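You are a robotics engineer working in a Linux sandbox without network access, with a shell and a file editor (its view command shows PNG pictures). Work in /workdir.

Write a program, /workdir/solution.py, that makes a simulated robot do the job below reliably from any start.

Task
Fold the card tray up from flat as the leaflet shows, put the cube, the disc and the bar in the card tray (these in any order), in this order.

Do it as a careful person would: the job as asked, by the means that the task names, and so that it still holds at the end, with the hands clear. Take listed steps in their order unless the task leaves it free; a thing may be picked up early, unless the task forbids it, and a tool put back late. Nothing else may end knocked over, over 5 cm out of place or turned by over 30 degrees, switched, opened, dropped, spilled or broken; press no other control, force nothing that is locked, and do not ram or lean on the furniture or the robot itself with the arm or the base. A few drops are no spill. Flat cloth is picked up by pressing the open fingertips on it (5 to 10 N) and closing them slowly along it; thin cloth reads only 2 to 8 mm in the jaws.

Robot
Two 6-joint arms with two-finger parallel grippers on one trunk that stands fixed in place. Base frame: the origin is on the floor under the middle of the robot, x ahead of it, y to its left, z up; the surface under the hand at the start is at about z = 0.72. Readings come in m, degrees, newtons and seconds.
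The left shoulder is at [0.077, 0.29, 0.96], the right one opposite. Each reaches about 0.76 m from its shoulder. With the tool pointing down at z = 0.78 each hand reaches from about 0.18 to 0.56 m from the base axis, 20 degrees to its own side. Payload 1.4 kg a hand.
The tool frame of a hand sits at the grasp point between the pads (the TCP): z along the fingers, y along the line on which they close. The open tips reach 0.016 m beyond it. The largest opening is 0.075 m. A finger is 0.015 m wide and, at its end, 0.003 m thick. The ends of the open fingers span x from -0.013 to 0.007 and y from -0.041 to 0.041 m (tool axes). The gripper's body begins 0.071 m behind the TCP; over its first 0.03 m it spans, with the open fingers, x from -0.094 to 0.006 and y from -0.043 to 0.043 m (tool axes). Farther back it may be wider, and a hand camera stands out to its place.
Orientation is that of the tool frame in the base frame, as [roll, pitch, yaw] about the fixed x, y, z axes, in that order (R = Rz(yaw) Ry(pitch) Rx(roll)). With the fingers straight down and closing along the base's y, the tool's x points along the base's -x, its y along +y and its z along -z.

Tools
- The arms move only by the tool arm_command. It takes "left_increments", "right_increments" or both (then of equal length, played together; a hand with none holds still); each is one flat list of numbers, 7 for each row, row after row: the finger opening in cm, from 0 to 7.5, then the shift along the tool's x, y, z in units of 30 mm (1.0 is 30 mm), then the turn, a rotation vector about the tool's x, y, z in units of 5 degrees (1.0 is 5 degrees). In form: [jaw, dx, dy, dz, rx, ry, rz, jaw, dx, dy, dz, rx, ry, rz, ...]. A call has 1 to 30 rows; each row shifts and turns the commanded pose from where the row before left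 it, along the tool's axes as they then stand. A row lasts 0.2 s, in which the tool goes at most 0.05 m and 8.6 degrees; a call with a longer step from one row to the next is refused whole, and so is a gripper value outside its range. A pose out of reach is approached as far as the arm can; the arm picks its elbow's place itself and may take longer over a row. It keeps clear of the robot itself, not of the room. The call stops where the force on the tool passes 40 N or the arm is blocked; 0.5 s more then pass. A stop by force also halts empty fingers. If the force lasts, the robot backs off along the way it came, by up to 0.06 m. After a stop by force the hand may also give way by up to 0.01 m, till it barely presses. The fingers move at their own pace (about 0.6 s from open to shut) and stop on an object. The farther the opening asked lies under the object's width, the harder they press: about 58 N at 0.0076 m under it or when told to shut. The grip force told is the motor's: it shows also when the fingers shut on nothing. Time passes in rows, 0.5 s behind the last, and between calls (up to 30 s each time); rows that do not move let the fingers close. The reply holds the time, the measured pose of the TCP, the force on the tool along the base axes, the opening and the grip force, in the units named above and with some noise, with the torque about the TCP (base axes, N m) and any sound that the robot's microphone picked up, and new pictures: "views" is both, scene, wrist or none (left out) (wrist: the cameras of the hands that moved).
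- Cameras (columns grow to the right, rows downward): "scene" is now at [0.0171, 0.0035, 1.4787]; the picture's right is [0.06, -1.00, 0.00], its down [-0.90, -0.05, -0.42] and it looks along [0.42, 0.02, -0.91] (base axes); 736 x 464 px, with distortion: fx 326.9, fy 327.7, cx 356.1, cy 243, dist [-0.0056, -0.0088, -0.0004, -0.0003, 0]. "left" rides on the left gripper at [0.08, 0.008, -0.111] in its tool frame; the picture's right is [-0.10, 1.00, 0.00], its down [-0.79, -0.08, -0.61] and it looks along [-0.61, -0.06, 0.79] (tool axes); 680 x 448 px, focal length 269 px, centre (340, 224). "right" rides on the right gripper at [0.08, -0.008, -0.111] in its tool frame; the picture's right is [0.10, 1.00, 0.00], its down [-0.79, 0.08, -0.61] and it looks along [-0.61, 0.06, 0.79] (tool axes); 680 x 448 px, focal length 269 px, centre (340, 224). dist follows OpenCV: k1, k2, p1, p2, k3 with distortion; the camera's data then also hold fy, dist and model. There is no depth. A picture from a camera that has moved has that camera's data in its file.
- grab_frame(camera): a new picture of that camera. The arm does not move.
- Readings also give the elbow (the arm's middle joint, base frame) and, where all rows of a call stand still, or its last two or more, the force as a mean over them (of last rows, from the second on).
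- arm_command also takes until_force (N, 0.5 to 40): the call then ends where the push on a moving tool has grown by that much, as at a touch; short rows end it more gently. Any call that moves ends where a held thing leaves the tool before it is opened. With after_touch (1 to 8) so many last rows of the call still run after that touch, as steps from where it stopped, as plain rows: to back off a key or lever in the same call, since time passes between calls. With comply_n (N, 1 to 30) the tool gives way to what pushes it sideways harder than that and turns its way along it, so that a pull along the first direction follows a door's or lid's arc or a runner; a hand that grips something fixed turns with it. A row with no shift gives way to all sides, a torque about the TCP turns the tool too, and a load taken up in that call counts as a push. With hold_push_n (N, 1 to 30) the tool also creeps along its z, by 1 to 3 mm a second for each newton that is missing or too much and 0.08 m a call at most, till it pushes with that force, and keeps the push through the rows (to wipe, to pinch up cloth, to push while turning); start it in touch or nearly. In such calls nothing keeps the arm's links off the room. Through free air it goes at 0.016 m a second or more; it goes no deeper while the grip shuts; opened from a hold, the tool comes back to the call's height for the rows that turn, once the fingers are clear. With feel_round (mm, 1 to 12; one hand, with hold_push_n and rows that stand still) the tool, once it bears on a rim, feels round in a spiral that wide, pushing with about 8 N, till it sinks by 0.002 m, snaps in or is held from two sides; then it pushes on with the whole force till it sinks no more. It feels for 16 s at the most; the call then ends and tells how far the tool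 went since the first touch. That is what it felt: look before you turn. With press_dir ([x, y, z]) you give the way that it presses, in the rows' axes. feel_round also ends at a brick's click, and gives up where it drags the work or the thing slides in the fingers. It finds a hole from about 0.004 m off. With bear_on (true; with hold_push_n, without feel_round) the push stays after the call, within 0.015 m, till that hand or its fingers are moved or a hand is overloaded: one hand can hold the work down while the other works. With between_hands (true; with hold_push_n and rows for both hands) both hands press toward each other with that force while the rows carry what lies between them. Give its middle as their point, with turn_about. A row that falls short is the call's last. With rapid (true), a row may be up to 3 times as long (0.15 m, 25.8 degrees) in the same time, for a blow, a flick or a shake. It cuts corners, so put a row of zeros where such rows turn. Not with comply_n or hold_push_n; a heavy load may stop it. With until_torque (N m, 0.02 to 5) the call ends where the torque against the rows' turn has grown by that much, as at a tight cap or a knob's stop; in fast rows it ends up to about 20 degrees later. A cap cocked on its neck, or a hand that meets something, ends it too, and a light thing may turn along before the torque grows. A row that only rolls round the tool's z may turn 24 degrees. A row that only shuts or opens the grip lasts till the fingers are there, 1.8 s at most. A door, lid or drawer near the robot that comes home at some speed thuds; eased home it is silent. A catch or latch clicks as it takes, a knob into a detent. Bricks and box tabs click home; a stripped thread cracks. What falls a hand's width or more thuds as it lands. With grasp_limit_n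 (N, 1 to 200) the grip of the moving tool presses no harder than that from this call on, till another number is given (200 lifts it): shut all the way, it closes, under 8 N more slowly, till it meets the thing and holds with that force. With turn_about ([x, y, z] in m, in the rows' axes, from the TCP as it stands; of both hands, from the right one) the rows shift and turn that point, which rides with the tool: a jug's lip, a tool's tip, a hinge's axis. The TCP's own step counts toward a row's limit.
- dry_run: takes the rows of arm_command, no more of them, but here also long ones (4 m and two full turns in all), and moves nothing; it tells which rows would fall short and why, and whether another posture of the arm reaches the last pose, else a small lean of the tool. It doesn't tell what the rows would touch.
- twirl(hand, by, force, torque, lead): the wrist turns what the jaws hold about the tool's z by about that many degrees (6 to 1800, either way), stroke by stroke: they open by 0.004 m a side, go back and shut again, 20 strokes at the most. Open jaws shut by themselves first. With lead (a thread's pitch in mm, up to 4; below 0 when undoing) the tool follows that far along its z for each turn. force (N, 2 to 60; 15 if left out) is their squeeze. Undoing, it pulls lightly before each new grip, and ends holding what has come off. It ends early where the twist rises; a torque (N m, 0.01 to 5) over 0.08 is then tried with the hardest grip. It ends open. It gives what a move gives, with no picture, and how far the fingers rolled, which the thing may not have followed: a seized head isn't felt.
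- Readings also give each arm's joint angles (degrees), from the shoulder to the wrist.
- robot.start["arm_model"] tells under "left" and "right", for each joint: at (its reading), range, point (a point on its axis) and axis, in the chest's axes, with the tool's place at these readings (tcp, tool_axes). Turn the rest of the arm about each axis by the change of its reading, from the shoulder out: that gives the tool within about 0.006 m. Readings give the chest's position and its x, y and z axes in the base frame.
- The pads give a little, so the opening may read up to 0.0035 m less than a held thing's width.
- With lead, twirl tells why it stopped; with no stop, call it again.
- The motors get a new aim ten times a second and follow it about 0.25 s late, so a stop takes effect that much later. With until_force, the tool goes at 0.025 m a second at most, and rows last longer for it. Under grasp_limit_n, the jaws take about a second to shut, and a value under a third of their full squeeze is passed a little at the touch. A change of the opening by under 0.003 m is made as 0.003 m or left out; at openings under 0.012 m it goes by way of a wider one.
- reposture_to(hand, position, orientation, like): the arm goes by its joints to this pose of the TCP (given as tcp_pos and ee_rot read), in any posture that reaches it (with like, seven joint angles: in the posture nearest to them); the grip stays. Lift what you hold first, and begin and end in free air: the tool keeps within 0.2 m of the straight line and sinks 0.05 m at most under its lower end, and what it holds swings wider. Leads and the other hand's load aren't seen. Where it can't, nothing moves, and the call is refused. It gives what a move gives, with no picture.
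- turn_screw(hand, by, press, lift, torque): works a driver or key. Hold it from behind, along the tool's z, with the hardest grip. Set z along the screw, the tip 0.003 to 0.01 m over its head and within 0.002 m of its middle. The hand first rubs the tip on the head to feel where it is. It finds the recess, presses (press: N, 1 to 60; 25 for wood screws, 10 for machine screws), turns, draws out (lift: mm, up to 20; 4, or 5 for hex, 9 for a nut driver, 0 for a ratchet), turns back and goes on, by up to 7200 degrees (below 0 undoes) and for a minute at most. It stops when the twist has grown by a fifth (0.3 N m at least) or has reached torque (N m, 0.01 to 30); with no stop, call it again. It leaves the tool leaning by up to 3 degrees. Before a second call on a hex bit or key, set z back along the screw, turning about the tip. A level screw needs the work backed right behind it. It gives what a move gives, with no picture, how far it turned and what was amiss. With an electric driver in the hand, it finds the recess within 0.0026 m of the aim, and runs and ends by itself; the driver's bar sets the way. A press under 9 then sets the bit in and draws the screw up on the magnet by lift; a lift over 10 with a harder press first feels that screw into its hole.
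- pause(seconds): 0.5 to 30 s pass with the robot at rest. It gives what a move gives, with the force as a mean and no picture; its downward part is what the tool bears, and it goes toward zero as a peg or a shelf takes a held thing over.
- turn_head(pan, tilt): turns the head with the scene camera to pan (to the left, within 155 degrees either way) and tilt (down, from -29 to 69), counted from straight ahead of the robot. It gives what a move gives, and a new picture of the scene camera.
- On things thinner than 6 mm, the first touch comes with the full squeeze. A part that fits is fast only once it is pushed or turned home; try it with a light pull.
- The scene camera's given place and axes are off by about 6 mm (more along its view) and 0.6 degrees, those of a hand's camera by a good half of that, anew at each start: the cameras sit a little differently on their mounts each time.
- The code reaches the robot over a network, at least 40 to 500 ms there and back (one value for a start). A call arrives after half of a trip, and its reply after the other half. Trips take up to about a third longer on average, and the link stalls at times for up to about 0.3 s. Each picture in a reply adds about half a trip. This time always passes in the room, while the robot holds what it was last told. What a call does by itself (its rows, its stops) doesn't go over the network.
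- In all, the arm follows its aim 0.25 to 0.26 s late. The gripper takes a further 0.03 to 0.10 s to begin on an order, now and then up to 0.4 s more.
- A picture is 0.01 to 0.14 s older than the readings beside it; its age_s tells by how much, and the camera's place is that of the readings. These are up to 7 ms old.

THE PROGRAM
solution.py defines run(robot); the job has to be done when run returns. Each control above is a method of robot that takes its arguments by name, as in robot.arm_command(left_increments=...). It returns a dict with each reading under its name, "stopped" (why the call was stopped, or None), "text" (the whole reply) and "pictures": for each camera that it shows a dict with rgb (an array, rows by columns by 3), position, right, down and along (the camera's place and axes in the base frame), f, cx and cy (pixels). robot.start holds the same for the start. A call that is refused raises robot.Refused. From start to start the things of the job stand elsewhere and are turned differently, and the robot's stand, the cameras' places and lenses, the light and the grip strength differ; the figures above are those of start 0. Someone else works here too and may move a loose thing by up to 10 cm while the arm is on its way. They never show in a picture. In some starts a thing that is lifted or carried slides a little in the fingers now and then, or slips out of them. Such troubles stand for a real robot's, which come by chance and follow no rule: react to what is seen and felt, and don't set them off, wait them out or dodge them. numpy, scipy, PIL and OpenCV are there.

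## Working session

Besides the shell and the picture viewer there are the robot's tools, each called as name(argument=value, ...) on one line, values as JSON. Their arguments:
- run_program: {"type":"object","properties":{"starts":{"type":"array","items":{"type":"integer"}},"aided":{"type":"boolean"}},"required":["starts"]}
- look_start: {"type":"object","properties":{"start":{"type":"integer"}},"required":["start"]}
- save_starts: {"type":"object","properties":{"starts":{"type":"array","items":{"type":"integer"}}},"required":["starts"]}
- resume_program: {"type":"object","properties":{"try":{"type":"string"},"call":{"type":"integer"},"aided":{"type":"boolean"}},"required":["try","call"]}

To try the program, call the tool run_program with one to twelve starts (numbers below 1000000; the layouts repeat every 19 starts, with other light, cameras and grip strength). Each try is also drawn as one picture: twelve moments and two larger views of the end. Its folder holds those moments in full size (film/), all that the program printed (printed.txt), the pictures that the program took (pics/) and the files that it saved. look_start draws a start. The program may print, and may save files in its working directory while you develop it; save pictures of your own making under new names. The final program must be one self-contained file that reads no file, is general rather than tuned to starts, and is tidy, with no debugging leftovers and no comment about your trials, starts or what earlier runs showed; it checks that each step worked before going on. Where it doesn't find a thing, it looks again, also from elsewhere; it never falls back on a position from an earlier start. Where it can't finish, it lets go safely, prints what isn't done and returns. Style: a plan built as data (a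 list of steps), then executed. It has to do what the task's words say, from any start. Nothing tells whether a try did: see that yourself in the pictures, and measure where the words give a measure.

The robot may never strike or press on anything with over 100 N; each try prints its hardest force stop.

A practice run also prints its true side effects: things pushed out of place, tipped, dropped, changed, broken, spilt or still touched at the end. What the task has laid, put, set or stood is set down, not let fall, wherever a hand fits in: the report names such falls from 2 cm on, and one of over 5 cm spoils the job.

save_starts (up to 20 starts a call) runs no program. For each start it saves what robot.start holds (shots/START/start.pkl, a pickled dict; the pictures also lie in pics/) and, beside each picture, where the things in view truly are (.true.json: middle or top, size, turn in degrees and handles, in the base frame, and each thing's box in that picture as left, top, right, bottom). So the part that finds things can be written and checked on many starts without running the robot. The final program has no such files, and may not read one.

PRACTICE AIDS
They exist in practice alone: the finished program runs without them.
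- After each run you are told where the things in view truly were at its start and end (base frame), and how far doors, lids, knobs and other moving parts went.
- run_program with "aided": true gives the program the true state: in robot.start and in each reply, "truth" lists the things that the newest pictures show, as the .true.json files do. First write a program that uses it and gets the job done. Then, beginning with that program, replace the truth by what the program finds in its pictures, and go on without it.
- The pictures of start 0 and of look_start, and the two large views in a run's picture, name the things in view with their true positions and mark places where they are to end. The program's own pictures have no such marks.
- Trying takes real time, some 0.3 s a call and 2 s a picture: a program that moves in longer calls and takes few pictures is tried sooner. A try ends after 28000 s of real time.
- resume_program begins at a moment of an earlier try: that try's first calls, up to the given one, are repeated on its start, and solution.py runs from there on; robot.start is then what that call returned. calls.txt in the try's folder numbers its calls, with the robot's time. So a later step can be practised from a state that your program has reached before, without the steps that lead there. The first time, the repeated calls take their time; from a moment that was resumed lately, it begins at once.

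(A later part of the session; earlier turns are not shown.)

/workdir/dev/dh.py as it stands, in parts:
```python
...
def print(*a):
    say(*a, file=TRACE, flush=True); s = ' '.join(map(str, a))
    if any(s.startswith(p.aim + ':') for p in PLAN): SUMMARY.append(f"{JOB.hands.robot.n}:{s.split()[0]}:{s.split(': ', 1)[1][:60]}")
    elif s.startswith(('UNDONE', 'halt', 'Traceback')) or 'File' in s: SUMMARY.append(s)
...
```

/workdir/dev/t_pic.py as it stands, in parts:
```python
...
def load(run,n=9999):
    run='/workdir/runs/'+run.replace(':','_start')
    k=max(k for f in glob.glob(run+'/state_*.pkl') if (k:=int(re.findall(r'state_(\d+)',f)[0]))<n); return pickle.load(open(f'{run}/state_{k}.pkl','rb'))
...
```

```bash
cd /workdir/dev && cat f7*.py f8*.py; cat lg.py
```

```text
# ---------------------------------------------------------------------------------------------------- planning

FOOTPRINT = np.concatenate([cuboid(98, 62, 0), cuboid(145, 40, 0)])      # what of the tray has to lie on the table
TRAY_AREA = np.arange(0.29, 0.52, 0.02), np.arange(-0.24, 0.07, 0.02)    # where the two hands can work on it
# Where a hand's camera may look from: the hand's heading off the arm's, its tilt and roll, and the distance.
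GAZES = grid(np.arange(-100, 101, 20), np.arange(-10, 51, 10), (-20, 0, 20), (0.22, 0.28))
SIGHT = unit(np.array([-0.4, 0, 0.92]))             # a line of sight past the fingertips, in tool axes


def first(findings):
    return next(filter(None, findings), None)


def apart(poses, others):
    return norm(wrap(poses - others) * (1, 1, 0.002))


def boxes_of(things):
    return [box for thing in things for box in thing.boxes()]


def clear(points, boxes, least):
    """For rows of points, whether each row keeps so many mm from all boxes."""
    return np.all([box.distance(points).min(-1) > least / 1000 for box in boxes], 0)


def able(arm, stops, poses, boxes, least):
    """The joint aims for stops on a thing at each of its poses, and whether they all have reach and room to spare."""
    q, spare = arm.solve(*placed(stops, Frame(poses)))
    ok = spare.min(1) > least
    ok[ok] = arm.room(q[ok], np.array([stop.gap for stop in stops]), boxes).min(1) > least
    return q, ok


def choose(arms, work, poses, boxes, least):
    """For each pose of the tray, the first way to do the work there: the numbers of fold, arm and hold, or -1."""
    choice, holds = np.full((len(poses), 3), -1), {}
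    for (i, fold), (k, arm) in product(enumerate(work.folds), enumerate(arms)):
        left = np.flatnonzero(choice[:, 0] < 0)
        q, ok = able(arm, fold, poses[left], boxes, least)
        for j, held in enumerate(work.holds if ok.any() else []):
            both = ok & (choice[left, 0] < 0)
            if held:
                if (k, j) not in holds:
                    holds[k, j] = able(arms[1 - k], held, poses, boxes, least)
                both &= holds[k, j][1][left]
                others = arms[1 - k].balls(holds[k, j][0][left[both], -1:], held[-1].gap)
                both[both] = arm.room(q[both], np.array([stop.gap for stop in fold]), [], others).min(1) > 0
            choice[left[both]] = i, k, j
    return choice


def carries(arms, thing, grips, goals, costs, boxes, lifts):
    """Ways to take the thing to one of the goals, the cheapest first: the arm, grip, goal and lift."""
    start, offers = thing.frame.pose, []
    goals = np.column_stack([goals[:, :2], start[2] + wrap(goals[:, 2] - start[2])])
    costs = costs + norm(goals[:, :2] - start[:2]) * 2 + np.abs(goals[:, 2] - start[2]) / 150
    for (rank, grip), arm in product(enumerate(grips), arms):
        if able(arm, grip, start[None], boxes, 3)[1][0]:
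            fits = np.flatnonzero(np.abs(goals[:, 2] - start[2]) < (1 if grip[2].press else 360))
            fits = fits[able(arm, grip, goals[fits], boxes, 3)[1]]
            offers += [(costs[k] + rank / len(grips), arm, grip, goals[k]) for k in fits[np.argsort(costs[fits])[:40]]]
    cloud = thing.cloud()
    for _, arm, grip, goal in sorted(offers, key=lambda offer: offer[0])[:400]:
        for lift in [0] if grip[2].press else lifts:
            swept = Frame(np.linspace(start, goal, 16)).world(cloud + UP * max(lift - thing.droop, 0))
            if clear(swept[2:], boxes + [SHELF], 6).all() and able(arm, carry(grip, start, goal, lift), WORLD.pose[None], boxes, 2)[1][0]:
                yield arm, grip, goal, lift


def find_move(arms, thing, grips, goals, costs, stations, boxes, lifts, fetching=()):
    """A carry to one of the goals, or else to a station from which another carry leads there, or None."""
    direct = first(carries(arms, thing, grips, goals, costs, boxes, lifts))
    if direct:
        return direct
    onward, tried = np.full(len(stations), np.inf), [thing.frame.pose]
    for (rank, grip), arm in product(enumerate(grips), arms):
        if able(arm, grip, goals, boxes, 3)[1].any():
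            left = np.flatnonzero(np.isinf(onward))
            onward[left[able(arm, grip, stations[left], boxes, 10)[1]]] = 2 * rank / len(grips)
    useful = np.isfinite(onward) & (apart(stations, thing.frame.pose) > 0.04)
    for move in chain(*[carries(arms, thing, ways, stations[useful], onward[useful], boxes, (25, *lifts)) for ways in (grips, fetching)]):
        if apart(move[2], tried).min() > 0.04:
            if first(carries(arms, thing.changed(move[2] - thing.frame.pose), grips, goals, costs, boxes, lifts)):
                return move
            tried.append(move[2])


def viewpoints(arm, points, boxes):
    """Joint aims from which the hand's camera looks at these points, the camera's places and the shares in view."""
    turned, tilt, roll, distance = GAZES.T
    target = points.mean(0)
    R = tool(atan2(*(target - arm.chain.foot)[1::-1]) + turned, tilt, roll)
    eyes = target - R @ SIGHT * distance[:, None]
    q, spare = arm.solve(eyes - R @ arm.lens[0], R)
    right, down, along = np.moveaxis((points - eyes[:, None]) @ (R @ arm.lens[1]), -1, 0)
    seen = ((np.abs(right) < 1.2 * along) & (down > -0.8 * along) & (down < 0.15 * along)).mean(1)
    ok = (spare > 8) & (arm.room(q, OPEN, boxes + [TOP]) > 30)
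    return q[ok], eyes[ok], seen[ok]


# ---------------------------------------------------------------------------------------------------- the job

HEAD_POSES = ((-12, 58), (-22, 64), (0, 52))        # pan and tilt
SLOTS = {Bar: (0,), Cube: (49, -49), Disc: (49, -49)}       # where along the tray each part may go


class Job:
    """What is known of the things on the table, and the actions that change them."""

    def __init__(self, robot):
        self.hands = Hands(robot)
        self.arms = self.hands.arms[::-1]
        self.table = self.tray = self.leaflet = None
        self.parts, self.placed, self.clicks, self.tries = {}, set(), defaultdict(list), Counter()
        self.calibrated, self.head_poses = False, cycle(HEAD_POSES)

    def around(self, *ignored):
        """The boxes that hold the things on the table, apart from those named."""
        return boxes_of(thing for thing in (self.leaflet, self.tray, *self.parts.values()) if thing and thing not in ignored)

    def away(self):
        return [arm for arm in self.arms if norm(arm.aim - PARKED[arm.hand]) > 0.1]

    def park(self, busy=None):
        for arm in sorted(set(self.away()) - {busy}, key=lambda arm: -arm.tip(arm.q)[0][2]):
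            self.hands.travel(arm, PARKED[arm.hand], OPEN, self.around())

    def let_go(self):
        for arm in sorted(self.away(), key=lambda arm: arm is not self.hands.mover):
            with suppress(Trouble):
                self.hands.withdraw(arm)

    # ------------------------------------------------------------------------------------------------ looking

    def survey(self):
        """Finds the table, the flat blank, the leaflet and the parts."""
        for arm in self.away():
            self.hands.travel(arm, np.r_[arm.aim[0], PARKED[arm.hand][1:]], OPEN, [])
        self.park()
        self.hands.call('turn_head', **dict(zip(('pan', 'tilt'), next(self.head_poses))))
        scene = self.hands.view('scene')
        self.table = table_top(scene)
        self.leaflet = locate(scene, scene.paper(), Leaflet((*self.table.middle, -135)), 0.35, np.arange(-60, 61, 5))[0]
        blank, quality = fit_tray([scene], Tray((*self.table.middle, -135)), [{}], 0.35, np.arange(-88, 90, 4))
        if quality < 0.45:
            raise Trouble('the blank is not to be seen')
        self.tray = blank
        self.find_parts(scene)

    def find_parts(self, view, kinds=PARTS):
        """Notes where the view shows these parts on the table."""
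        free = cv2.erode(view.outline(self.table)[0], np.ones((3, 3))) * view.without(boxes_of([self.leaflet, self.tray]))
        for kind in [kind for kind in kinds if kind not in self.placed]:
            part, score = locate(view, view.part(kind) * free, kind((*self.table.middle, 0)), self.table.span, np.arange(0, kind.period, 15))
            if score > 0.55:
                self.parts[kind], free = part, free * view.without(part.boxes())

    def calibrate(self):
        """Shows the blank to each hand's camera from many sides, and fits the errors of the arms and cameras to it."""
        shots, tips = [(self.hands.cameras['scene'], self.hands.view('scene'), self.tray)], []
        for arm in self.arms:
            aims, _, seen = viewpoints(arm, self.tray.points(), self.around())
            aims, picks, points = aims[seen > 0.6 * seen.max(initial=0)], [PARKED[arm.hand]], []
            for _ in range(min(8, len(aims))):
                picks.append(aims[norm((aims[:, None] - picks) * (2, 1, 1, 1, 1, 0.5)).min(1).argmax()])
            for aim in sorted(picks[1:], key=lambda aim: aim[5]):
                with suppress(Trouble):
                    self.hands.travel(arm, aim, OPEN, self.around())
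                view = self.hands.view(arm.hand)
                shots.append((arm, view, locate(view, view.card(), self.tray, 0.05, np.arange(-12, 13, 4))[0]))
                points.append([fingertip(view.light, guess) for guess in arm.fingertips(view, arm.errors)])
            points = [pair for pair in points if all(point is not None for point in pair)]
            tips += [(arm, view, np.median(points, 0))] if points else []
            self.park()
        before = self.tray
        self.look()
        if norm(self.tray.points() - before.points()).max() > 0.005:
            raise Trouble('the blank was moved meanwhile')
        for reach in (14, 5):
            edges = [(carrier, view, trace(view, blank, reach)) for carrier, view, blank in shots]
            self.tray, misses = calibrate([edge for edge in edges if len(edge[2][0]) > 20], tips, self.tray)
            for carrier, view, _ in shots:
                view.pos, view.R = carrier.camera(view, carrier.errors)
            shots = [(carrier, view, self.tray) for carrier, view, _ in shots]
        if len(misses) < 9 or np.median(misses) > 1:
            raise Trouble('the pictures of the blank do not agree')
        self.calibrated, self.table = True, table_top(shots[0][1])
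        self.leaflet = climb(fitness(shots[0][1], shots[0][1].paper()), self.leaflet)
        self.find_parts(shots[0][1])

    def gaze(self, arm, points, frame=None):
        """A list with a hand camera's view of the points, if the arm can get one; with a frame, from over its x axis."""
        aims, eyes, seen = viewpoints(arm, points, self.around())
        if not len(aims):
            return []
        aside = np.abs(frame.local(eyes)[:, 1]) / 200 if frame else norm(eyes - points.mean(0))
        self.hands.travel(arm, aims[np.argmax(seen - aside - norm(aims - arm.aim) / 1000)], OPEN, self.around())
        return [self.hands.view(arm.hand)]

    def look(self, arms=(), outcomes=({},)):
        """Measures the tray's place and creases anew, in views of these hands' cameras and of the scene camera."""
        corners = np.concatenate([np.arange(len(Tray.FLAT)), *[CARRIED[crease] for crease in outcomes[0]] * 3])
        views = []
        for arms, span, turn in ((arms, 0.05, 15), ((), 0.25, 88), (self.arms, 0.25, 88)):
            for arm in arms:
                views += self.gaze(arm, self.tray.points()[corners], self.tray.frame)
                self.park()
            self.park()
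            scene = self.hands.view('scene')
            tray, quality = fit_tray(views + [scene], self.tray, outcomes, span, np.arange(-turn, turn + 1, 5))
            if quality > 0.5:
                self.note_tray(tray)
                return self.find_parts(scene)
        raise Trouble('the tray is not to be seen')

    def note_tray(self, tray):
        """An end counts as locked if it stands closed and has clicked twice, or stays so when it is pressed again."""
        for kind in self.placed:
            part = self.parts[kind]
            place = tray.frame.world(self.tray.frame.local(part.frame.origin))
            self.parts[kind] = kind((*place[:2], part.frame.yaw + tray.frame.yaw - self.tray.frame.yaw))
        closed = [('locked', end) for end in SIGNS if tray.angles['outer', end] > 75]
        self.tray = tray.marked(*[('square', side) for side in SIGNS if tray.angles['wall', side] > SQUARE],
                                *[mark for mark in closed if len(self.clicks[mark]) + self.tries[mark] > 2])

    def seek(self, kind):
        """Searches for a part with the scene camera turned anew, and then with the hands' cameras in the tray and on the table."""
        self.hands.call('turn_head', **dict(zip(('pan', 'tilt'), next(self.head_poses))))
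        self.find_parts(self.hands.view('scene'))
        for arm in self.arms:
            for view in [] if kind in self.parts else self.gaze(arm, self.tray.points(), self.tray.frame):
                seen = self.spot(view, kind(self.tray.frame.pose), 0.09)
                self.parts |= {kind: seen} if self.inside(seen) else {}
            self.park()
        middle = np.r_[self.table.middle, TABLE]
        for arm, corner in product(self.arms[::-1], (middle, *self.table.points()[::len(self.table.points()) // 5 or 1])):
            if kind in self.parts:
                break
            for view in self.gaze(arm, (corner + middle) / 2 + cuboid(0.1, 0.1, 0)):
                self.find_parts(view, [kind])
            self.park()

    def spot(self, view, part, span=0.04):
        """The part as a hand's camera shows it near its expected place, or None."""
        others = [other for kind, other in self.parts.items() if kind in self.placed]
        evidence = view.part(part) * view.without(boxes_of(others))
        seen, score = locate(view, evidence, part, span, np.arange(-part.period / 2, part.period / 2, 7.5))
        return (seen.changed(UP * (part.frame.yaw - seen.frame.yaw)) if isinstance(part, Disc) else seen) if score > 0.55 else None

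    def inside(self, part):
        return bool(part) and np.all(np.abs(self.tray.frame.local(part.frame.origin)[:2]) < (90, 58))

    def approach(self, arm, stop, thing):
        """Brings a hand to its first stop over a thing."""
        self.hands.travel(arm, arm.solve(*placed([stop], thing.frame))[0][0], 0 if stop.grip else stop.gap, self.around())

    def check_tray(self, arm):
        """Makes sure, from the hand that is about to touch it, that the tray is still in its place."""
        view = self.hands.view(arm.hand)
        score = fitness(view, view.card())
        if score(self.tray) < 0.9 * score(climb(score, self.tray, sizes=(32, 16, 8))):
            raise Trouble('the tray is not where it was')

    # ------------------------------------------------------------------------------------------------ working

    @contextmanager
    def watching(self, arms, outcomes=({},)):
        """Looks at the tray after an action, also if that was broken off."""
< truncated lines 270-293 >
...    self.approach(mover, way[0], self.tray)
                if n == 0:
                    self.check_tray(mover)
                    self.tries[work.mark] += 1
                self.hands.follow(mover, self.tray.frame, way[1:])
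            if work.mark in Tray.CREASES:           # an ear is hard to see, but it was felt in the grip all the way
                self.tray = self.tray.marked(work.mark)
            if holding:
                self.hands.follow(holder, self.tray.frame, holding[:1])
                self.hands.travel(holder, PARKED[holder.hand], OPEN, self.around())

    def plan_tray(self, works, margin):
        """A move of the tray to where as many as may be of these works can be done in turn, or None."""
        boxes, grips = self.around(self.tray), tray_grips(self.tray)
        places = grid(*TRAY_AREA, self.tray.frame.yaw + np.arange(0, 1 if grips[0][2].press else 360, 10))
        frames, prospects = Frame(places), []
        stations = places[(self.table.inside(frames.world(FOOTPRINT)).min(1) > 0) & clear(frames.world(self.tray.cloud()), boxes, 5 + margin)]
        goals, costs = stations, np.zeros(len(stations))
        for work in works:
            choice = choose(self.arms, work, goals, boxes, margin)[:, 0]
            if not np.any(choice >= 0):
                break
            goals, costs = goals[choice >= 0], (costs + choice / len(work.folds))[choice >= 0]
            prospects.append((goals, costs))
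        return first(find_move(self.arms, self.tray, grips, goals, costs, stations, boxes, (40, 75)) for goals, costs in prospects[::-1])

    def move_tray(self, stage):
        move = first(self.plan_tray(ahead(stage, self.tray, work), margin) for margin in (10, 5) for work in stage(self.tray))
        if not move:
            raise Trouble('there is no room to go on')
        arm, grip, goal, lift = move
        with self.watching([arm]):
            self.approach(arm, grip[0], self.tray)
            self.check_tray(arm)
            self.hands.follow(arm, WORLD, carry(grip, self.tray.frame.pose, goal, lift)[1:])
            self.tray = self.tray.changed(goal - self.tray.frame.pose)

    def plan_part(self, part):
        """A move of the part into the tray, or to where it is better reached, or None."""
        boxes, cloud = self.around(part, self.tray) + self.tray.boxes()[1:], part.cloud()
        yaws = [yaw for yaw in range(0, 360, 15) if np.abs(cloud @ rz(yaw)[0]).max() < 24]
        spots = grid(SLOTS[type(part)], (0, -12, 12), yaws)
        goals = self.tray.frame.world(spots) * (1, 1, 0) + (spots + self.tray.frame.yaw) * UP
        fits, costs = clear(Frame(goals).world(cloud), boxes, 9), np.abs(spots[:, 1]) / 60
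        stations = part.frame.pose + grid(*[np.arange(-0.24, 0.25, 0.03)] * 2, np.arange(-90, 91, 30))
        points = Frame(stations).world(cloud)
        free = (self.table.inside(points).min(1) > 20) & clear(points, self.around(part), 40)
        return find_move(self.arms, part, part_grips(part), goals[fits], costs[fits], stations[free], boxes, (68,), far_grips(part))

    def put(self, kind):
        """Takes a part into the tray, or a stage nearer to it."""
        if kind not in self.parts:
            self.seek(kind)
        for _ in range(5):
            if kind not in self.parts:
                raise Trouble(f'the {kind.name} is not to be seen')
            part = self.parts[kind]
            move = self.plan_part(part)
            if not move and self.inside(part):
                return self.placed.add(kind)
            if not move:
                del self.parts[kind]
                raise Trouble(f'the {kind.name} cannot be reached')
            arm, grip, goal, lift = move
            self.park(arm)
            self.approach(arm, grip[0], part)
            seen = self.spot(self.hands.view(arm.hand), part)
            self.parts.pop(kind)
            self.parts |= {kind: seen} if seen else {}
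            if seen and norm(seen.points() - part.points()).max() < 0.008:
                break
        else:
            raise Trouble(f'the {kind.name} does not stay in its place')
        deeper = [stop.moved(-UP * min(2 * self.tries[kind], 6), np.eye(3)) for stop in grip]       # after each grip that missed
        stops = carry(deeper, seen.frame.pose, goal, lift)
        self.tries[kind] += 1
        with self.watching([]):
            self.hands.follow(arm, WORLD, stops[:-4])
            try:
                if self.inside(kind(goal)):
                    self.check_tray(arm)
            except Trouble:
                self.hands.follow(arm, WORLD, carry(deeper, goal, seen.frame.pose, lift)[3:])
                raise
            self.hands.follow(arm, WORLD, stops[-4:])
            self.parts[kind], self.tries[kind] = kind(goal), 0
            seen = self.spot(self.hands.view(arm.hand), kind(goal))
            if self.inside(seen):
                self.parts[kind] = seen
                self.placed.add(kind)


# ---------------------------------------------------------------------------------------------------- the plan

@dataclass
class Step:
    aim: str
    done: callable              # tells of the job whether the aim is reached
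    act: callable               # brings the job a move nearer to it
    moves: int                  # how many of these it may take


def folding(aim, moves):
    return Step(aim, lambda job: not STAGES[aim](job.tray), partial(Job.fold, stage=STAGES[aim]), moves)


def putting(kind):
    return Step(f'put the {kind.name} in the tray', lambda job: kind in job.placed, partial(Job.put, kind=kind), 8)


PLAN = [Step('find the blank', lambda job: job.tray, Job.survey, 4),
        Step('learn where the hands truly are', lambda job: job.calibrated, Job.calibrate, 3),
        folding('stand the long walls up', 24),
        folding('crease the long walls square', 8),
        folding('swing the ears in', 14),
        folding('roll the ends over and lock their tabs', 16),
        *[putting(kind) for kind in PARTS]]


def carry_out(job, plan):
    """Takes the steps in order; gives those that are left undone."""
    for number, step in enumerate(plan):
        for _ in range(step.moves):
            if step.done(job):
                break
            try:
                step.act(job)
            except Trouble as trouble:
                print(f'{step.aim}: {trouble}')
                job.let_go()
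                with suppress(Trouble):
                    job.park()
        if not step.done(job):
            return plan[number:]
    return []


def run(robot):
    undone = carry_out(Job(robot), PLAN)
    print('Not done: ' + '; '.join(step.aim for step in undone) if undone else 'The tray is folded and holds the three parts.')
"""dev: python lg.py RUN a b  -> readings of calls a..b in the tray frame of the last state before a"""
import os,sys,pickle,glob,re,numpy as np
exec(''.join(open(f'/workdir/dev/{f}.py').read() for f in 'f1_base f2_things f3_see f4_arm'.split()))
np.set_printoptions(precision=1,suppress=True,linewidth=200)
run=glob.glob(f'/workdir/runs/{sys.argv[1]}'.replace(':','_start')+('' if ':' in sys.argv[1] else '*'))[0]; a,b=int(sys.argv[2]),int(sys.argv[3])
if len(sys.argv)>4: sf='/workdir/runs/'+sys.argv[4]
else:
    k=max([n for f in glob.glob(run+'/state_*.pkl') if (n:=int(re.findall(r'state_(\d+)',f)[0]))<a],default=None)
    sf=f'{run}/state_{k}.pkl' if k is not None else '/workdir/runs/'+open(run+'/resumed.txt').read()
d=pickle.load(open(sf,'rb')); arms={}
for h,v in zip(HANDS,d['arms']): arms[h]=Arm(d['start'],h); arms[h].__dict__.update(v)
F=Frame(d['tray'][0])
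def ang(R):
    R=F.R.T@R@np.diag([-1,1,-1]); h,t,r=Rotation.from_matrix(R).as_euler('ZYX',degrees=True); return f'h{h:.0f} t{-t:.0f} r{r:.0f}'
for n,name,kw,o in pickle.load(open(run+'/log.pkl','rb')):
    if not a<=n<=b or 'left_tcp_pos' not in o: continue
    hs=[h for h in HANDS if f'{h}_increments' in kw] or (hs if name=='pause' else [])
    for h in hs:
        arm=arms[h]; arm.read(o); p,R=arm.tip(arm.q); rows=np.reshape(kw.get(f'{h}_increments',[0]*7),(-1,7))
        T=' '.join(f"{''.join(w[0] for w in t['name'].split()[2:])}={t['now']:.0f}" for t in o.get('truth',[]) if abs(t.get("now",0))>2 and (not os.environ.get("ONLY") or re.search(os.environ["ONLY"],t["name"]))) if o.get('pictures') else ''
        print(n,h[0],len(rows) if name!='pause' else 'P',f'tip {F.local(p)} {ang(R)} F {F.R.T@o[h+"_ft_force"]} jaw {rows[-1,0]*10:.0f}/{arm.width:.1f} g{o[h+"_grip_force"]:.0f}',T,o['stopped'] or '')
```

```bash
cd /workdir/dev && sed -n 160,200p f8_job.py; cat ../runs/079_start11/trace.txt | cut -c1-220 | head -90
```

```text
        score = fitness(view, view.card())
        if score(self.tray) < 0.9 * score(climb(score, self.tray, sizes=(32, 16, 8))):
            raise Trouble('the tray is not where it was')

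    # ------------------------------------------------------------------------------------------------ working

    @contextmanager
    def watching(self, arms, outcomes=({},)):
        """Looks at the tray after an action, also if that was broken off."""
        try:
            yield
        except Trouble:
            self.let_go()
            self.park()
            self.look(arms, outcomes)
            raise
        self.look(arms, outcomes)

    def fold(self, stage):
        """Does one of the stage's works, or else moves the tray to where that can be done."""
        boxes, here = self.around(self.tray), self.tray.frame.pose[None]
        for work in stage(self.tray):
            fold, k, held = choose(self.arms, work, here, boxes, 3)[0]
            if fold >= 0:
                break
        else:
            return self.move_tray(stage)
        arm, holder, stops, holding = self.arms[k], self.arms[1 - k], work.folds[fold], work.holds[held]
        self.hands.heard = self.clicks[work.mark]
        self.tray.marks -= {work.mark}
        with self.watching([arm], work.outcomes):
            for n, (mover, way) in enumerate([(holder, holding), (arm, stops)][not holding:]):
                self.approach(mover, way[0], self.tray)
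                if n == 0:
                    self.check_tray(mover)
                    self.tries[work.mark] += 1
                self.hands.follow(mover, self.tray.frame, way[1:])
            if work.mark in Tray.CREASES:           # an ear is hard to see, but it was felt in the grip all the way
                self.tray = self.tray.marked(work.mark)
            if holding:
                self.hands.follow(holder, self.tray.frame, holding[:1])
6 t11 find q1.00 (0.284,-0.033,-131) err [-7.9  8.5] -0 bar [-11.   8.]1 disc [-13.6   6.2]5 cube [-18.5   6.3]-3
42 t86 learn q1.00 (0.286,-0.043,-131) err [-5.5 -2.5] -0 bar [-9.3 -5.2]1 disc [-12.3  -7.7]1 cube [-16.3  -4.9]1
69 t159 stand r10@44 q1.00 (0.291,-0.046,-131) err [-4.6 -0.7] -0 w+ 5/2 
94 t230 stand r10@71 q1.00 (0.295,-0.049,-131) err [-3.8 -1.3] -0 w+ 23/16 
   [109] stopped in row 3 (right hand): the held thing left the tool; the commanded pose is now the measured one
118 t272 stand r10@96 q0.98 (0.250,-0.020,-127) err [-4.7 -1.1] -0 w+ 20/21 
stand the long walls up: the right arm was held up: stopped in row 3 (right hand): the held thing left the tool; the commanded pose is now the measured one
150 t352 stand r11@120 q0.96 (0.255,-0.024,-127) err [-5.1 -1.2] -0 w+ 31/34 
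174 t404 stand r10@152 q0.98 (0.260,-0.027,-128) err [-4.8 -0.6] -0 w+ 71/72 
184 t433 stand r11@176 q1.00 (0.352,-0.119,-128) err [-4.4 -0.3] 0 
209 t507 stand r10@186 q1.00 (0.348,-0.118,-128) err [-5.3 -1.2] -0 w- 12/10 
236 t584 stand r11@211 q1.00 (0.339,-0.114,-128) err [-4.7 -0.7] 0 w- 23/23 
256 t638 stand r10@238 q0.96 (0.334,-0.109,-127) err [-5.2 -0.6] -0 w- 74/72 
271 t698 crease r11@258 q0.96 (0.337,-0.108,-127) err [-4.8 -2.2] 0 w- 70/71 w+ 86/86 
284 t761 crease r11@273 q1.00 (0.333,-0.106,-126) err [-5.2 -0.7] 1 w- 86/87 w+ 76/76 e-- -9/-9 e+- -9/-9 
295 t784 crease r7@286 q0.99 (0.335,-0.107,-127) err [-4.2 -1.9] 0 w+ 86/86 
   [298] stopped in row 14 (right hand): the force on the tool passed its limit at 46 N (the readings are from after the stop); the commanded pose is now the m
307 t819 swing r2@297 q1.00 (0.333,-0.109,-127) err [-5.6 -3.7] -0 
swing the ears in: the right arm was held up: stopped in row 14 (right hand): the force on the tool passed its limit at 46 N (the readings are from after the stop); the commanded pose is now the measured one
327 t901 swing r2@309 l13@315 q1.00 (0.333,-0.108,-127) err [-5.6 -2.5] 0 e-- 90/91 e++ 3/-1 
338 t930 swing r8@329 q0.99 (0.332,-0.118,-117) err [-3.6 -1.4] -0 e+- -6/-9 
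357 t1003 swing l2@340 r13@344 q0.99 (0.333,-0.120,-117) err [-4.4 -1.9] 0 e+- -9/-9 e++ 90/90 
   [360] stopped in row 14 (right hand): the force on the tool passed its limit at 46 N (the readings are from after the stop); the commanded pose is now the m
369 t1039 swing r2@359 q0.94 (0.333,-0.120,-117) err [-4.2 -2.3] 0 w- 89/87 
swing the ears in: the right arm was held up: stopped in row 14 (right hand): the force on the tool passed its limit at 46 N (the readings are from after the stop); the commanded pose is now the measured one
387 t1117 swing r2@371 l13@375 q0.95 (0.335,-0.120,-117) err [-4.1 -1.8] -0 e-+ 90/90 
400 t1168 swing r9@389 q1.00 (0.351,-0.082,-98) err [-4.7 -1.8] 0 w- 86/87 
419 t1250 swing l2@402 r13@404 q1.00 (0.351,-0.082,-98) err [-5.8 -2. ] 0 e+- 90/91 
433 t1283 roll r12@421 q0.98 (0.371,-0.089,-101) err [-5.4  0. ] 0 w- 72/72 o+ 12/10 
446 t1308 roll r7@435 q1.00 (0.370,-0.091,-101) err [-5.2 -0.6] 0 w- 86/87 
460 t1344 roll r12@448 q0.96 (0.371,-0.086,-100) err [-4.8 -0.5] -0 o+ 1/3 
   [470] right hand out of reach, approached as far as the arm can: row 1 (row 1: the arm can't take that pose from this posture; short by 0.0 m and 3.0 degree
473 t1379 roll r12@462 (0.371,-0.086,-100) err [-4.8 -0.5] -0 
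roll the ends over and lock their tabs: the right arm did not get there
477 t1391 roll  (0.371,-0.086,-100) err [-4.8 -0.5] -0 
roll the ends over and lock their tabs: the right arm did not get there
481 t1404 roll  (0.371,-0.086,-100) err [-4.8 -0.5] -0 
roll the ends over and lock their tabs: the right arm did not get there
485 t1416 roll  (0.371,-0.086,-100) err [-4.8 -0.5] -0 
roll the ends over and lock their tabs: the right arm did not get there
489 t1429 roll  (0.371,-0.086,-100) err [-4.8 -0.5] -0 
roll the ends over and lock their tabs: the right arm did not get there
493 t1442 roll  (0.371,-0.086,-100) err [-4.8 -0.5] -0 
roll the ends over and lock their tabs: the right arm did not get there
497 t1454 roll  (0.371,-0.086,-100) err [-4.8 -0.5] -0 
roll the ends over and lock their tabs: the right arm did not get there
501 t1467 roll  (0.371,-0.086,-100) err [-4.8 -0.5] -0 
roll the ends over and lock their tabs: the right arm did not get there
505 t1479 roll  (0.371,-0.086,-100) err [-4.8 -0.5] -0 
roll the ends over and lock their tabs: the right arm did not get there
509 t1492 roll  (0.371,-0.086,-100) err [-4.8 -0.5] -0 
roll the ends over and lock their tabs: the right arm did not get there
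513 t1504 roll  (0.371,-0.086,-100) err [-4.8 -0.5] -0 
roll the ends over and lock their tabs: the right arm did not get there
517 t1517 roll  (0.371,-0.086,-100) err [-4.8 -0.5] -0 
roll the ends over and lock their tabs: the right arm did not get there
521 t1530 roll  (0.371,-0.086,-100) err [-4.8 -0.5] -0 
roll the ends over and lock their tabs: the right arm did not get there
UNDONE ['roll the ends over and lock their tabs'] clicks {}
```

```bash
cd /workdir/dev && python lg.py 079:11 446 482 | cut -c1-200; python - <<'E'
import pickle,numpy as np
np.set_printoptions(precision=2,suppress=True,linewidth=200)
L=pickle.load(open('/workdir/runs/079_start11/log.pkl','rb'))
for n,name,kw,o in L:
    if 466<=n<=478 and 'right_joint angles' in o:
        print(n,name,len(kw.get('right_increments',[]))//7,o['right_joint angles'],o['right_tcp_pos'],o['right_ft_force'], [l[:400] for l in o['text'].split('\n') if 'reach' in l or 'stop' in l])
E
```

```text
447 r 19 tip [ 39.2 -67.2  99.3] h178 t-20 r-6 F [ 2.5 -1.1  1.6] jaw 36/36.0 g0  
449 r 7 tip [ 42.3 -63.8  30.8] h178 t-21 r-5 F [ 0.5 -0.2  2. ] jaw 36/36.0 g0  
450 r 3 tip [ 42.9 -62.5  28.3] h179 t-20 r-5 F [ 1.2 -2.2  2. ] jaw 36/36.0 g0  
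451 r 3 tip [ 42.3 -62.4  27.7] h178 t-20 r-5 F [ 3.3 -2.4  1.5] jaw 36/36.0 g0  
452 r 3 tip [ 42.1 -63.5  26.9] h178 t-20 r-5 F [ 2.6 -2.   1.7] jaw 36/36.0 g0  
453 r 5 tip [ 41.1 -64.1  26.9] h179 t-20 r-5 F [ 3.5 -1.9  2.8] jaw 0/2.0 g51  
454 r 30 tip [ 64.6 -64.3  60.2] h178 t18 r-3 F [ 2.3 -2.2  1.4] jaw 0/2.0 g51  
455 r 12 tip [ 38.  -64.   27.6] h179 t-19 r-5 F [ 3.5 -1.9  3.4] jaw 0/2.0 g52  
456 r 8 tip [ 38.9 -68.5  95.9] h178 t-19 r-5 F [-0.3  0.7 -2.9] jaw 36/36.0 g0  
457 r 12 tip [177.9  -0.6 113.8] h-176 t30 r0 F [-0.1  4.9 -0.1] jaw 75/75.2 g0  
459 r 21 tip [305.1 -97.7 243.2] h76 t13 r0 F [0.7 3.  1.1] jaw 75/75.2 g0  
461 r 19 tip [ 53.1 -72.3  94.3] h176 t-31 r-7 F [ 5.9 -2.2  1.7] jaw 36/36.0 g0  
463 r 7 tip [ 57.3 -67.7  38. ] h177 t-33 r-6 F [ 2.4 -3.  18.4] jaw 36/36.0 g0  
464 r 3 tip [ 58.9 -66.5  36.4] h177 t-33 r-7 F [-3.9 -1.8 26.2] jaw 36/36.0 g0  
465 r 3 tip [ 60.9 -63.2  32.8] h177 t-33 r-8 F [-1.2 -2.4 27.5] jaw 36/35.6 g0  
466 r 3 tip [ 61.  -62.6  32.4] h177 t-33 r-8 F [-0.3 -1.7 29.4] jaw 36/35.6 g0  
467 r 5 tip [ 62.  -64.4  33.2] h177 t-33 r-7 F [-1.6 -2.3 28.6] jaw 0/2.8 g51  
468 r 30 tip [ 78.2 -64.2  38.6] h178 t7 r-5 F [ 4.  -1.5  1.1] jaw 0/2.0 g51  
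469 r 12 tip [ 68.1 -65.7  37.1] h175 t-35 r-8 F [ 5.2 -1.8 30.8] jaw 0/2.4 g51  
470 r 8 tip [ 65.2 -62.6  45.2] h174 t-34 r-9 F [ 0.6 -0.4 -0.9] jaw 36/36.4 g0  
471 r 5 tip [ 61.1 -69.   18. ] h175 t-34 r-8 F [ 1.2 -1.8  3.8] jaw 50/50.4 g0  
472 r 8 tip [ 12.4 -74.8  82.2] h175 t-34 r-9 F [ 3.3 -1.  -0.1] jaw 50/50.4 g0  
473 r 19 tip [ 301.2 -105.3  210.3] h77 t12 r0 F [0.4 2.2 2.4] jaw 75/75.2 g0  
474 r 19 tip [ 52.5 -76.2  66.7] h177 t-32 r-7 F [ 5.  -2.1  1.6] jaw 36/36.0 g0  
475 r 6 tip [ 50.1 -80.   38.4] h177 t-32 r-7 F [ 5.2 -0.9  2.5] jaw 50/50.4 g0  
476 r 6 tip [ 14.7 -86.2  86.9] h177 t-31 r-8 F [ 1.6  0.4 -1.9] jaw 50/50.4 g0  
477 r 19 tip [ 299.8 -104.9  209.8] h76 t12 r1 F [0.1 1.7 1.6] jaw 75/75.2 g0  
478 r 19 tip [ 51.5 -76.3  67.1] h177 t-32 r-7 F [ 4.  -2.5  1.1] jaw 36/36.0 g0  
479 r 6 tip [ 47.7 -80.9  39.2] h177 t-32 r-7 F [ 3.4 -0.4  2.9] jaw 50/50.0 g1  
480 r 6 tip [ 14.4 -86.7  87.5] h177 t-31 r-7 F [-1.3  0.5 -2.7] jaw 50/50.0 g0  
481 r 19 tip [ 301.4 -104.6  209.4] h77 t12 r0 F [-0.2  1.7  1.3] jaw 75/75.2 g0  
482 r 19 tip [ 52.8 -77.7  66.6] h177 t-32 r-7 F [ 5.  -1.8  1.4] jaw 36/36.0 g0  
466 arm_command 3 [50.9, 55.5, 0.0, 88.9, 62.8, 110.9, -21.9] [0.3012, -0.1217, 0.7651] [-1.6, 0.6, 29.4] ['stops so far: 2, the hardest at 46 N']
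467 arm_command 5 [50.9, 55.7, 0.0, 88.6, 63.6, 110.4, -22.4] [0.2994, -0.1224, 0.7659] [-2.0, 2.0, 28.6] ['stops so far: 2, the hardest at 46 N']
468 arm_command 30 [37.6, 20.6, 0.0, 131.5, 19.6, 88.9, -38.2] [0.2973, -0.1473, 0.7753] [-2.2, -3.7, 1.1] ['stops so far: 2, the hardest at 46 N']
469 arm_command 12 [50.6, 55.4, 0.0, 89.2, 64.5, 111.0, -20.7] [0.2973, -0.128, 0.7695] [-2.7, -4.8, 30.8] ['stops so far: 2, the hardest at 46 N']
470 arm_command 8 [50.4, 54.5, 0.0, 88.4, 65.7, 111.3, -20.4] [0.3009, -0.1259, 0.7777] [-0.5, -0.5, -0.9] ["right hand out of reach, approached as far as the arm can: row 1 (row 1: the arm can't take that pose from this posture; short by 0.0 m and 3.0 degrees)", 'stops so far: 2, the hardest at 46 N']
471 arm_command 5 [51.5, 59.1, 0.0, 87.0, 63.3, 110.4, -19.8] [0.295, -0.1202, 0.7504] [-2.0, -0.8, 3.8] ['stops so far: 2, the hardest at 46 N']
472 arm_command 8 [55.2, 57.8, 0.0, 71.1, 80.5, 109.1, -16.2] [0.2984, -0.0725, 0.8161] [-1.6, -3.1, -0.1] ['stops so far: 2, the hardest at 46 N']
473 arm_command 19 [-24.1, -23.4, 0.0, 129.3, 62.2, 90.2, 0.8] [0.2186, -0.3708, 0.9486] [2.1, -0.8, 2.4] ['stops so far: 2, the hardest at 46 N']
474 arm_command 19 [52.7, 49.9, 0.0, 89.3, 67.5, 109.0, -20.6] [0.2899, -0.1116, 0.8002] [-3.0, -4.5, 1.6] ['stops so far: 2, the hardest at 46 N']
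475 arm_command 6 [53.7, 54.4, 0.0, 88.8, 64.2, 108.9, -20.0] [0.286, -0.1079, 0.7716] [-1.8, -5.0, 2.5] ['stops so far: 2, the hardest at 46 N']
476 arm_command 6 [56.3, 53.3, 0.0, 77.0, 77.1, 107.5, -17.2] [0.2867, -0.073, 0.8213] [0.1, -1.6, -1.9] ['stops so far: 2, the hardest at 46 N']
477 arm_command 19 [-23.7, -23.4, 0.0, 129.4, 62.0, 90.2, 1.4] [0.2193, -0.3695, 0.9481] [1.7, -0.4, 1.6] ['stops so far: 2, the hardest at 46 N']
478 arm_command 19 [52.7, 50.0, 0.0, 88.9, 67.8, 108.9, -20.4] [0.29, -0.1106, 0.8006] [-3.2, -3.5, 1.1] ['stops so far: 2, the hardest at 46 N']
```

```bash
cd /workdir/dev && python - <<'E'
import pickle,numpy as np,glob,re
from scipy.spatial.transform import Rotation as Ro
np.set_printoptions(precision=1,suppress=True,linewidth=200)
L=pickle.load(open('/workdir/runs/079_start11/log.pkl','rb'))
# integrate commanded pose from the last stop
C=None
for n,name,kw,o in L:
    if 'right_tcp_pos' not in o: continue
    M=(np.array(o['right_tcp_pos']),Ro.from_euler('xyz',o['right_ee_rot'],degrees=True).as_matrix())
    if C is None: C=M
    if 'right_increments' in kw:
        p,R=C
        for r in np.reshape(kw['right_increments'],(-1,7)):
            p=p+R@r[1:4]*0.03; R=R@Ro.from_rotvec(r[4:]*5,degrees=True).as_matrix()
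            if n==470: print('   row',r,p*1000)
        C=(p,R)
    if o['stopped']: C=M
    if 457<=n<=482 and 'right_increments' in kw: print(n,'meas-cmd',(M[0]-C[0])*1000,Ro.from_matrix(M[1]@C[1].T).as_rotvec(degrees=True),'t',o['time_s'])
    if n==470: print(o['text'][:1500]); print([k for k in o])
E
grep -l "out of reach" ../runs/*/trace.txt
```

```text
457 meas-cmd [-3.5 -0.6 -0.5] [-0.9  1.1 -0.4] t 1338.2
459 meas-cmd [2.4 0.1 2.6] [-0.   0.1  0.8] t 1343.5
461 meas-cmd [-1.2  3.3 -0.8] [ 0.6  0.3 -0.5] t 1350.4
463 meas-cmd [-6.7 -1.7 13.6] [-1.4  1.6 -0.4] t 1352.6
464 meas-cmd [-8.1 -2.5 19.6] [-2.1  1.9 -0.5] t 1353.8
465 meas-cmd [-3.5 -1.  18.4] [-1.5  0.3 -0.2] t 1355.0
466 meas-cmd [-1.3 -2.2 20.3] [-1.9 -0.4  0.1] t 1356.2
467 meas-cmd [-3.1 -2.9 21.1] [-2.2  0.7  0.1] t 1358.2
468 meas-cmd [-0.1  4.4  2.4] [ 1.3 -0.   1.1] t 1364.8
469 meas-cmd [-2.3 -7.1 22.8] [-2.8  0.  -0.5] t 1368.0
   row [ 3.6 -0.   0.   0.  -0.   0.  -0. ] [ 299.6 -120.9  746.7]
   row [3.6 0.  0.  0.  0.  0.  0. ] [ 299.6 -120.9  746.7]
   row [3.6 0.  0.  0.  0.  0.  0. ] [ 299.6 -120.9  746.7]
   row [3.6 0.  0.  0.  0.  0.  0. ] [ 299.6 -120.9  746.7]
   row [ 3.6  0.3 -0.  -0.5 -0.  -0.   0. ] [ 298.1 -120.2  765.6]
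   row [ 3.6  0.3 -0.  -0.5 -0.  -0.   0. ] [ 296.6 -119.7  782.8]
   row [ 3.6  0.3 -0.  -0.5 -0.  -0.   0. ] [ 295.3 -118.8  800. ]
   row [ 3.6  0.3 -0.  -0.5 -0.  -0.   0. ] [ 294.3 -117.5  817.4]
470 meas-cmd [  6.6  -8.4 -39.7] [-3.2 -0.7 -0.6] t 1370.2
time_s: 1370.2
left_tcp_pos: [0.2351, 0.2692, 0.9768]
left_ee_rot: [179.8, 11.9, 170.5]
left_ft_force: [0.7, -0.2, 0.3]
left_wrist_torque: [-0.03, 0.0, -0.01]
left_gripper_width: 0.0748
left_grip_force: 0.1
left_joint angles: [10.1, -22.3, 0.0, 122.2, 68.2, 90.3, 0.6]
left_elbow: [-0.0188, 0.3138, 1.2041]
right_tcp_pos: [0.3009, -0.1259, 0.7777]
right_ee_rot: [-170.7, -34.0, -106.6]
right_ft_force: [-0.5, -0.5, -0.9]
right_wrist_torque: [0.01, -0.01, 0.02]
right_gripper_width: 0.0364
right_grip_force: 0.0
right_joint angles: [50.4, 54.5, 0.0, 88.4, 65.7, 111.3, -20.4]
right_elbow: [0.2099, -0.1189, 1.1129]
right hand out of reach, approached as far as the arm can: row 1 (row 1: the arm can't take that pose from this posture; short by 0.0 m and 3.0 degrees)
right joints allow a turn about the tool's z of: [140.0, -100.0]
chest position: [0.0001, -0.0001, 0.96]
chest axes: [[1.0, 0.0, 0.0], [0.0, 1.0, 0.0], [0.0, 0.0, 1.0]]
head pan, tilt: [-12.1, 58.0]
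stops so far: 2, the hardest at 46 N
['stopped', 'text', 'time_s', 'left_tcp_pos', 'left_ee_rot', 'left_ft_force', 'left_wrist_torque', 'left_gripper_width', 'left_grip_force', 'left_joint angles', 'left_elbow', 'right_tcp_pos', 'right_ee_rot', 'right_ft_force', 'right_wrist_torque', 'right_gripper_width', 'right_grip_force', 'right_joint angles', 'right_elbow', 'right hand out of reach, approached as far as the arm can', "right joints allow a turn about the tool's z of", 'chest position', 'chest axes', 'head pan, tilt', 'stops so far', 'truth', 'pictures']
471 meas-cmd [  0.8  -2.7 -66.9] [-3.2  0.2 -0.4] t 1372.0
472 meas-cmd [  5.4   1.7 -74.2] [-2.6 -1.2  0.2] t 1374.2
473 meas-cmd [ -4.4   7.6 -55. ] [-3.4  0.1 -0. ] t 1378.7
474 meas-cmd [  1.5   1.7 -69.9] [-2.4 -0.9 -1.2] t 1383.2
475 meas-cmd [  3.3  -4.  -66.9] [-3.9 -0.4  0.1] t 1385.0
476 meas-cmd [  4.8   1.8 -76.3] [-3.  -1.2 -0. ] t 1386.8
477 meas-cmd [ -3.7   8.9 -55.5] [-3.3  0.1 -0.2] t 1391.3
478 meas-cmd [  1.6   2.7 -69.5] [-2.3 -0.9 -1.3] t 1395.8
479 meas-cmd [  2.4  -3.7 -66.5] [-3.6 -0.5  0.1] t 1397.6
480 meas-cmd [  4.2   1.4 -75.8] [-3.  -0.8  0.3] t 1399.5
481 meas-cmd [ -3.7   7.3 -55.9] [-3.6  0.2  0.1] t 1403.9
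482 meas-cmd [ -0.1   1.8 -70.1] [-2.6 -0.7 -1. ] t 1408.4
../runs/079_start11/trace.txt
```

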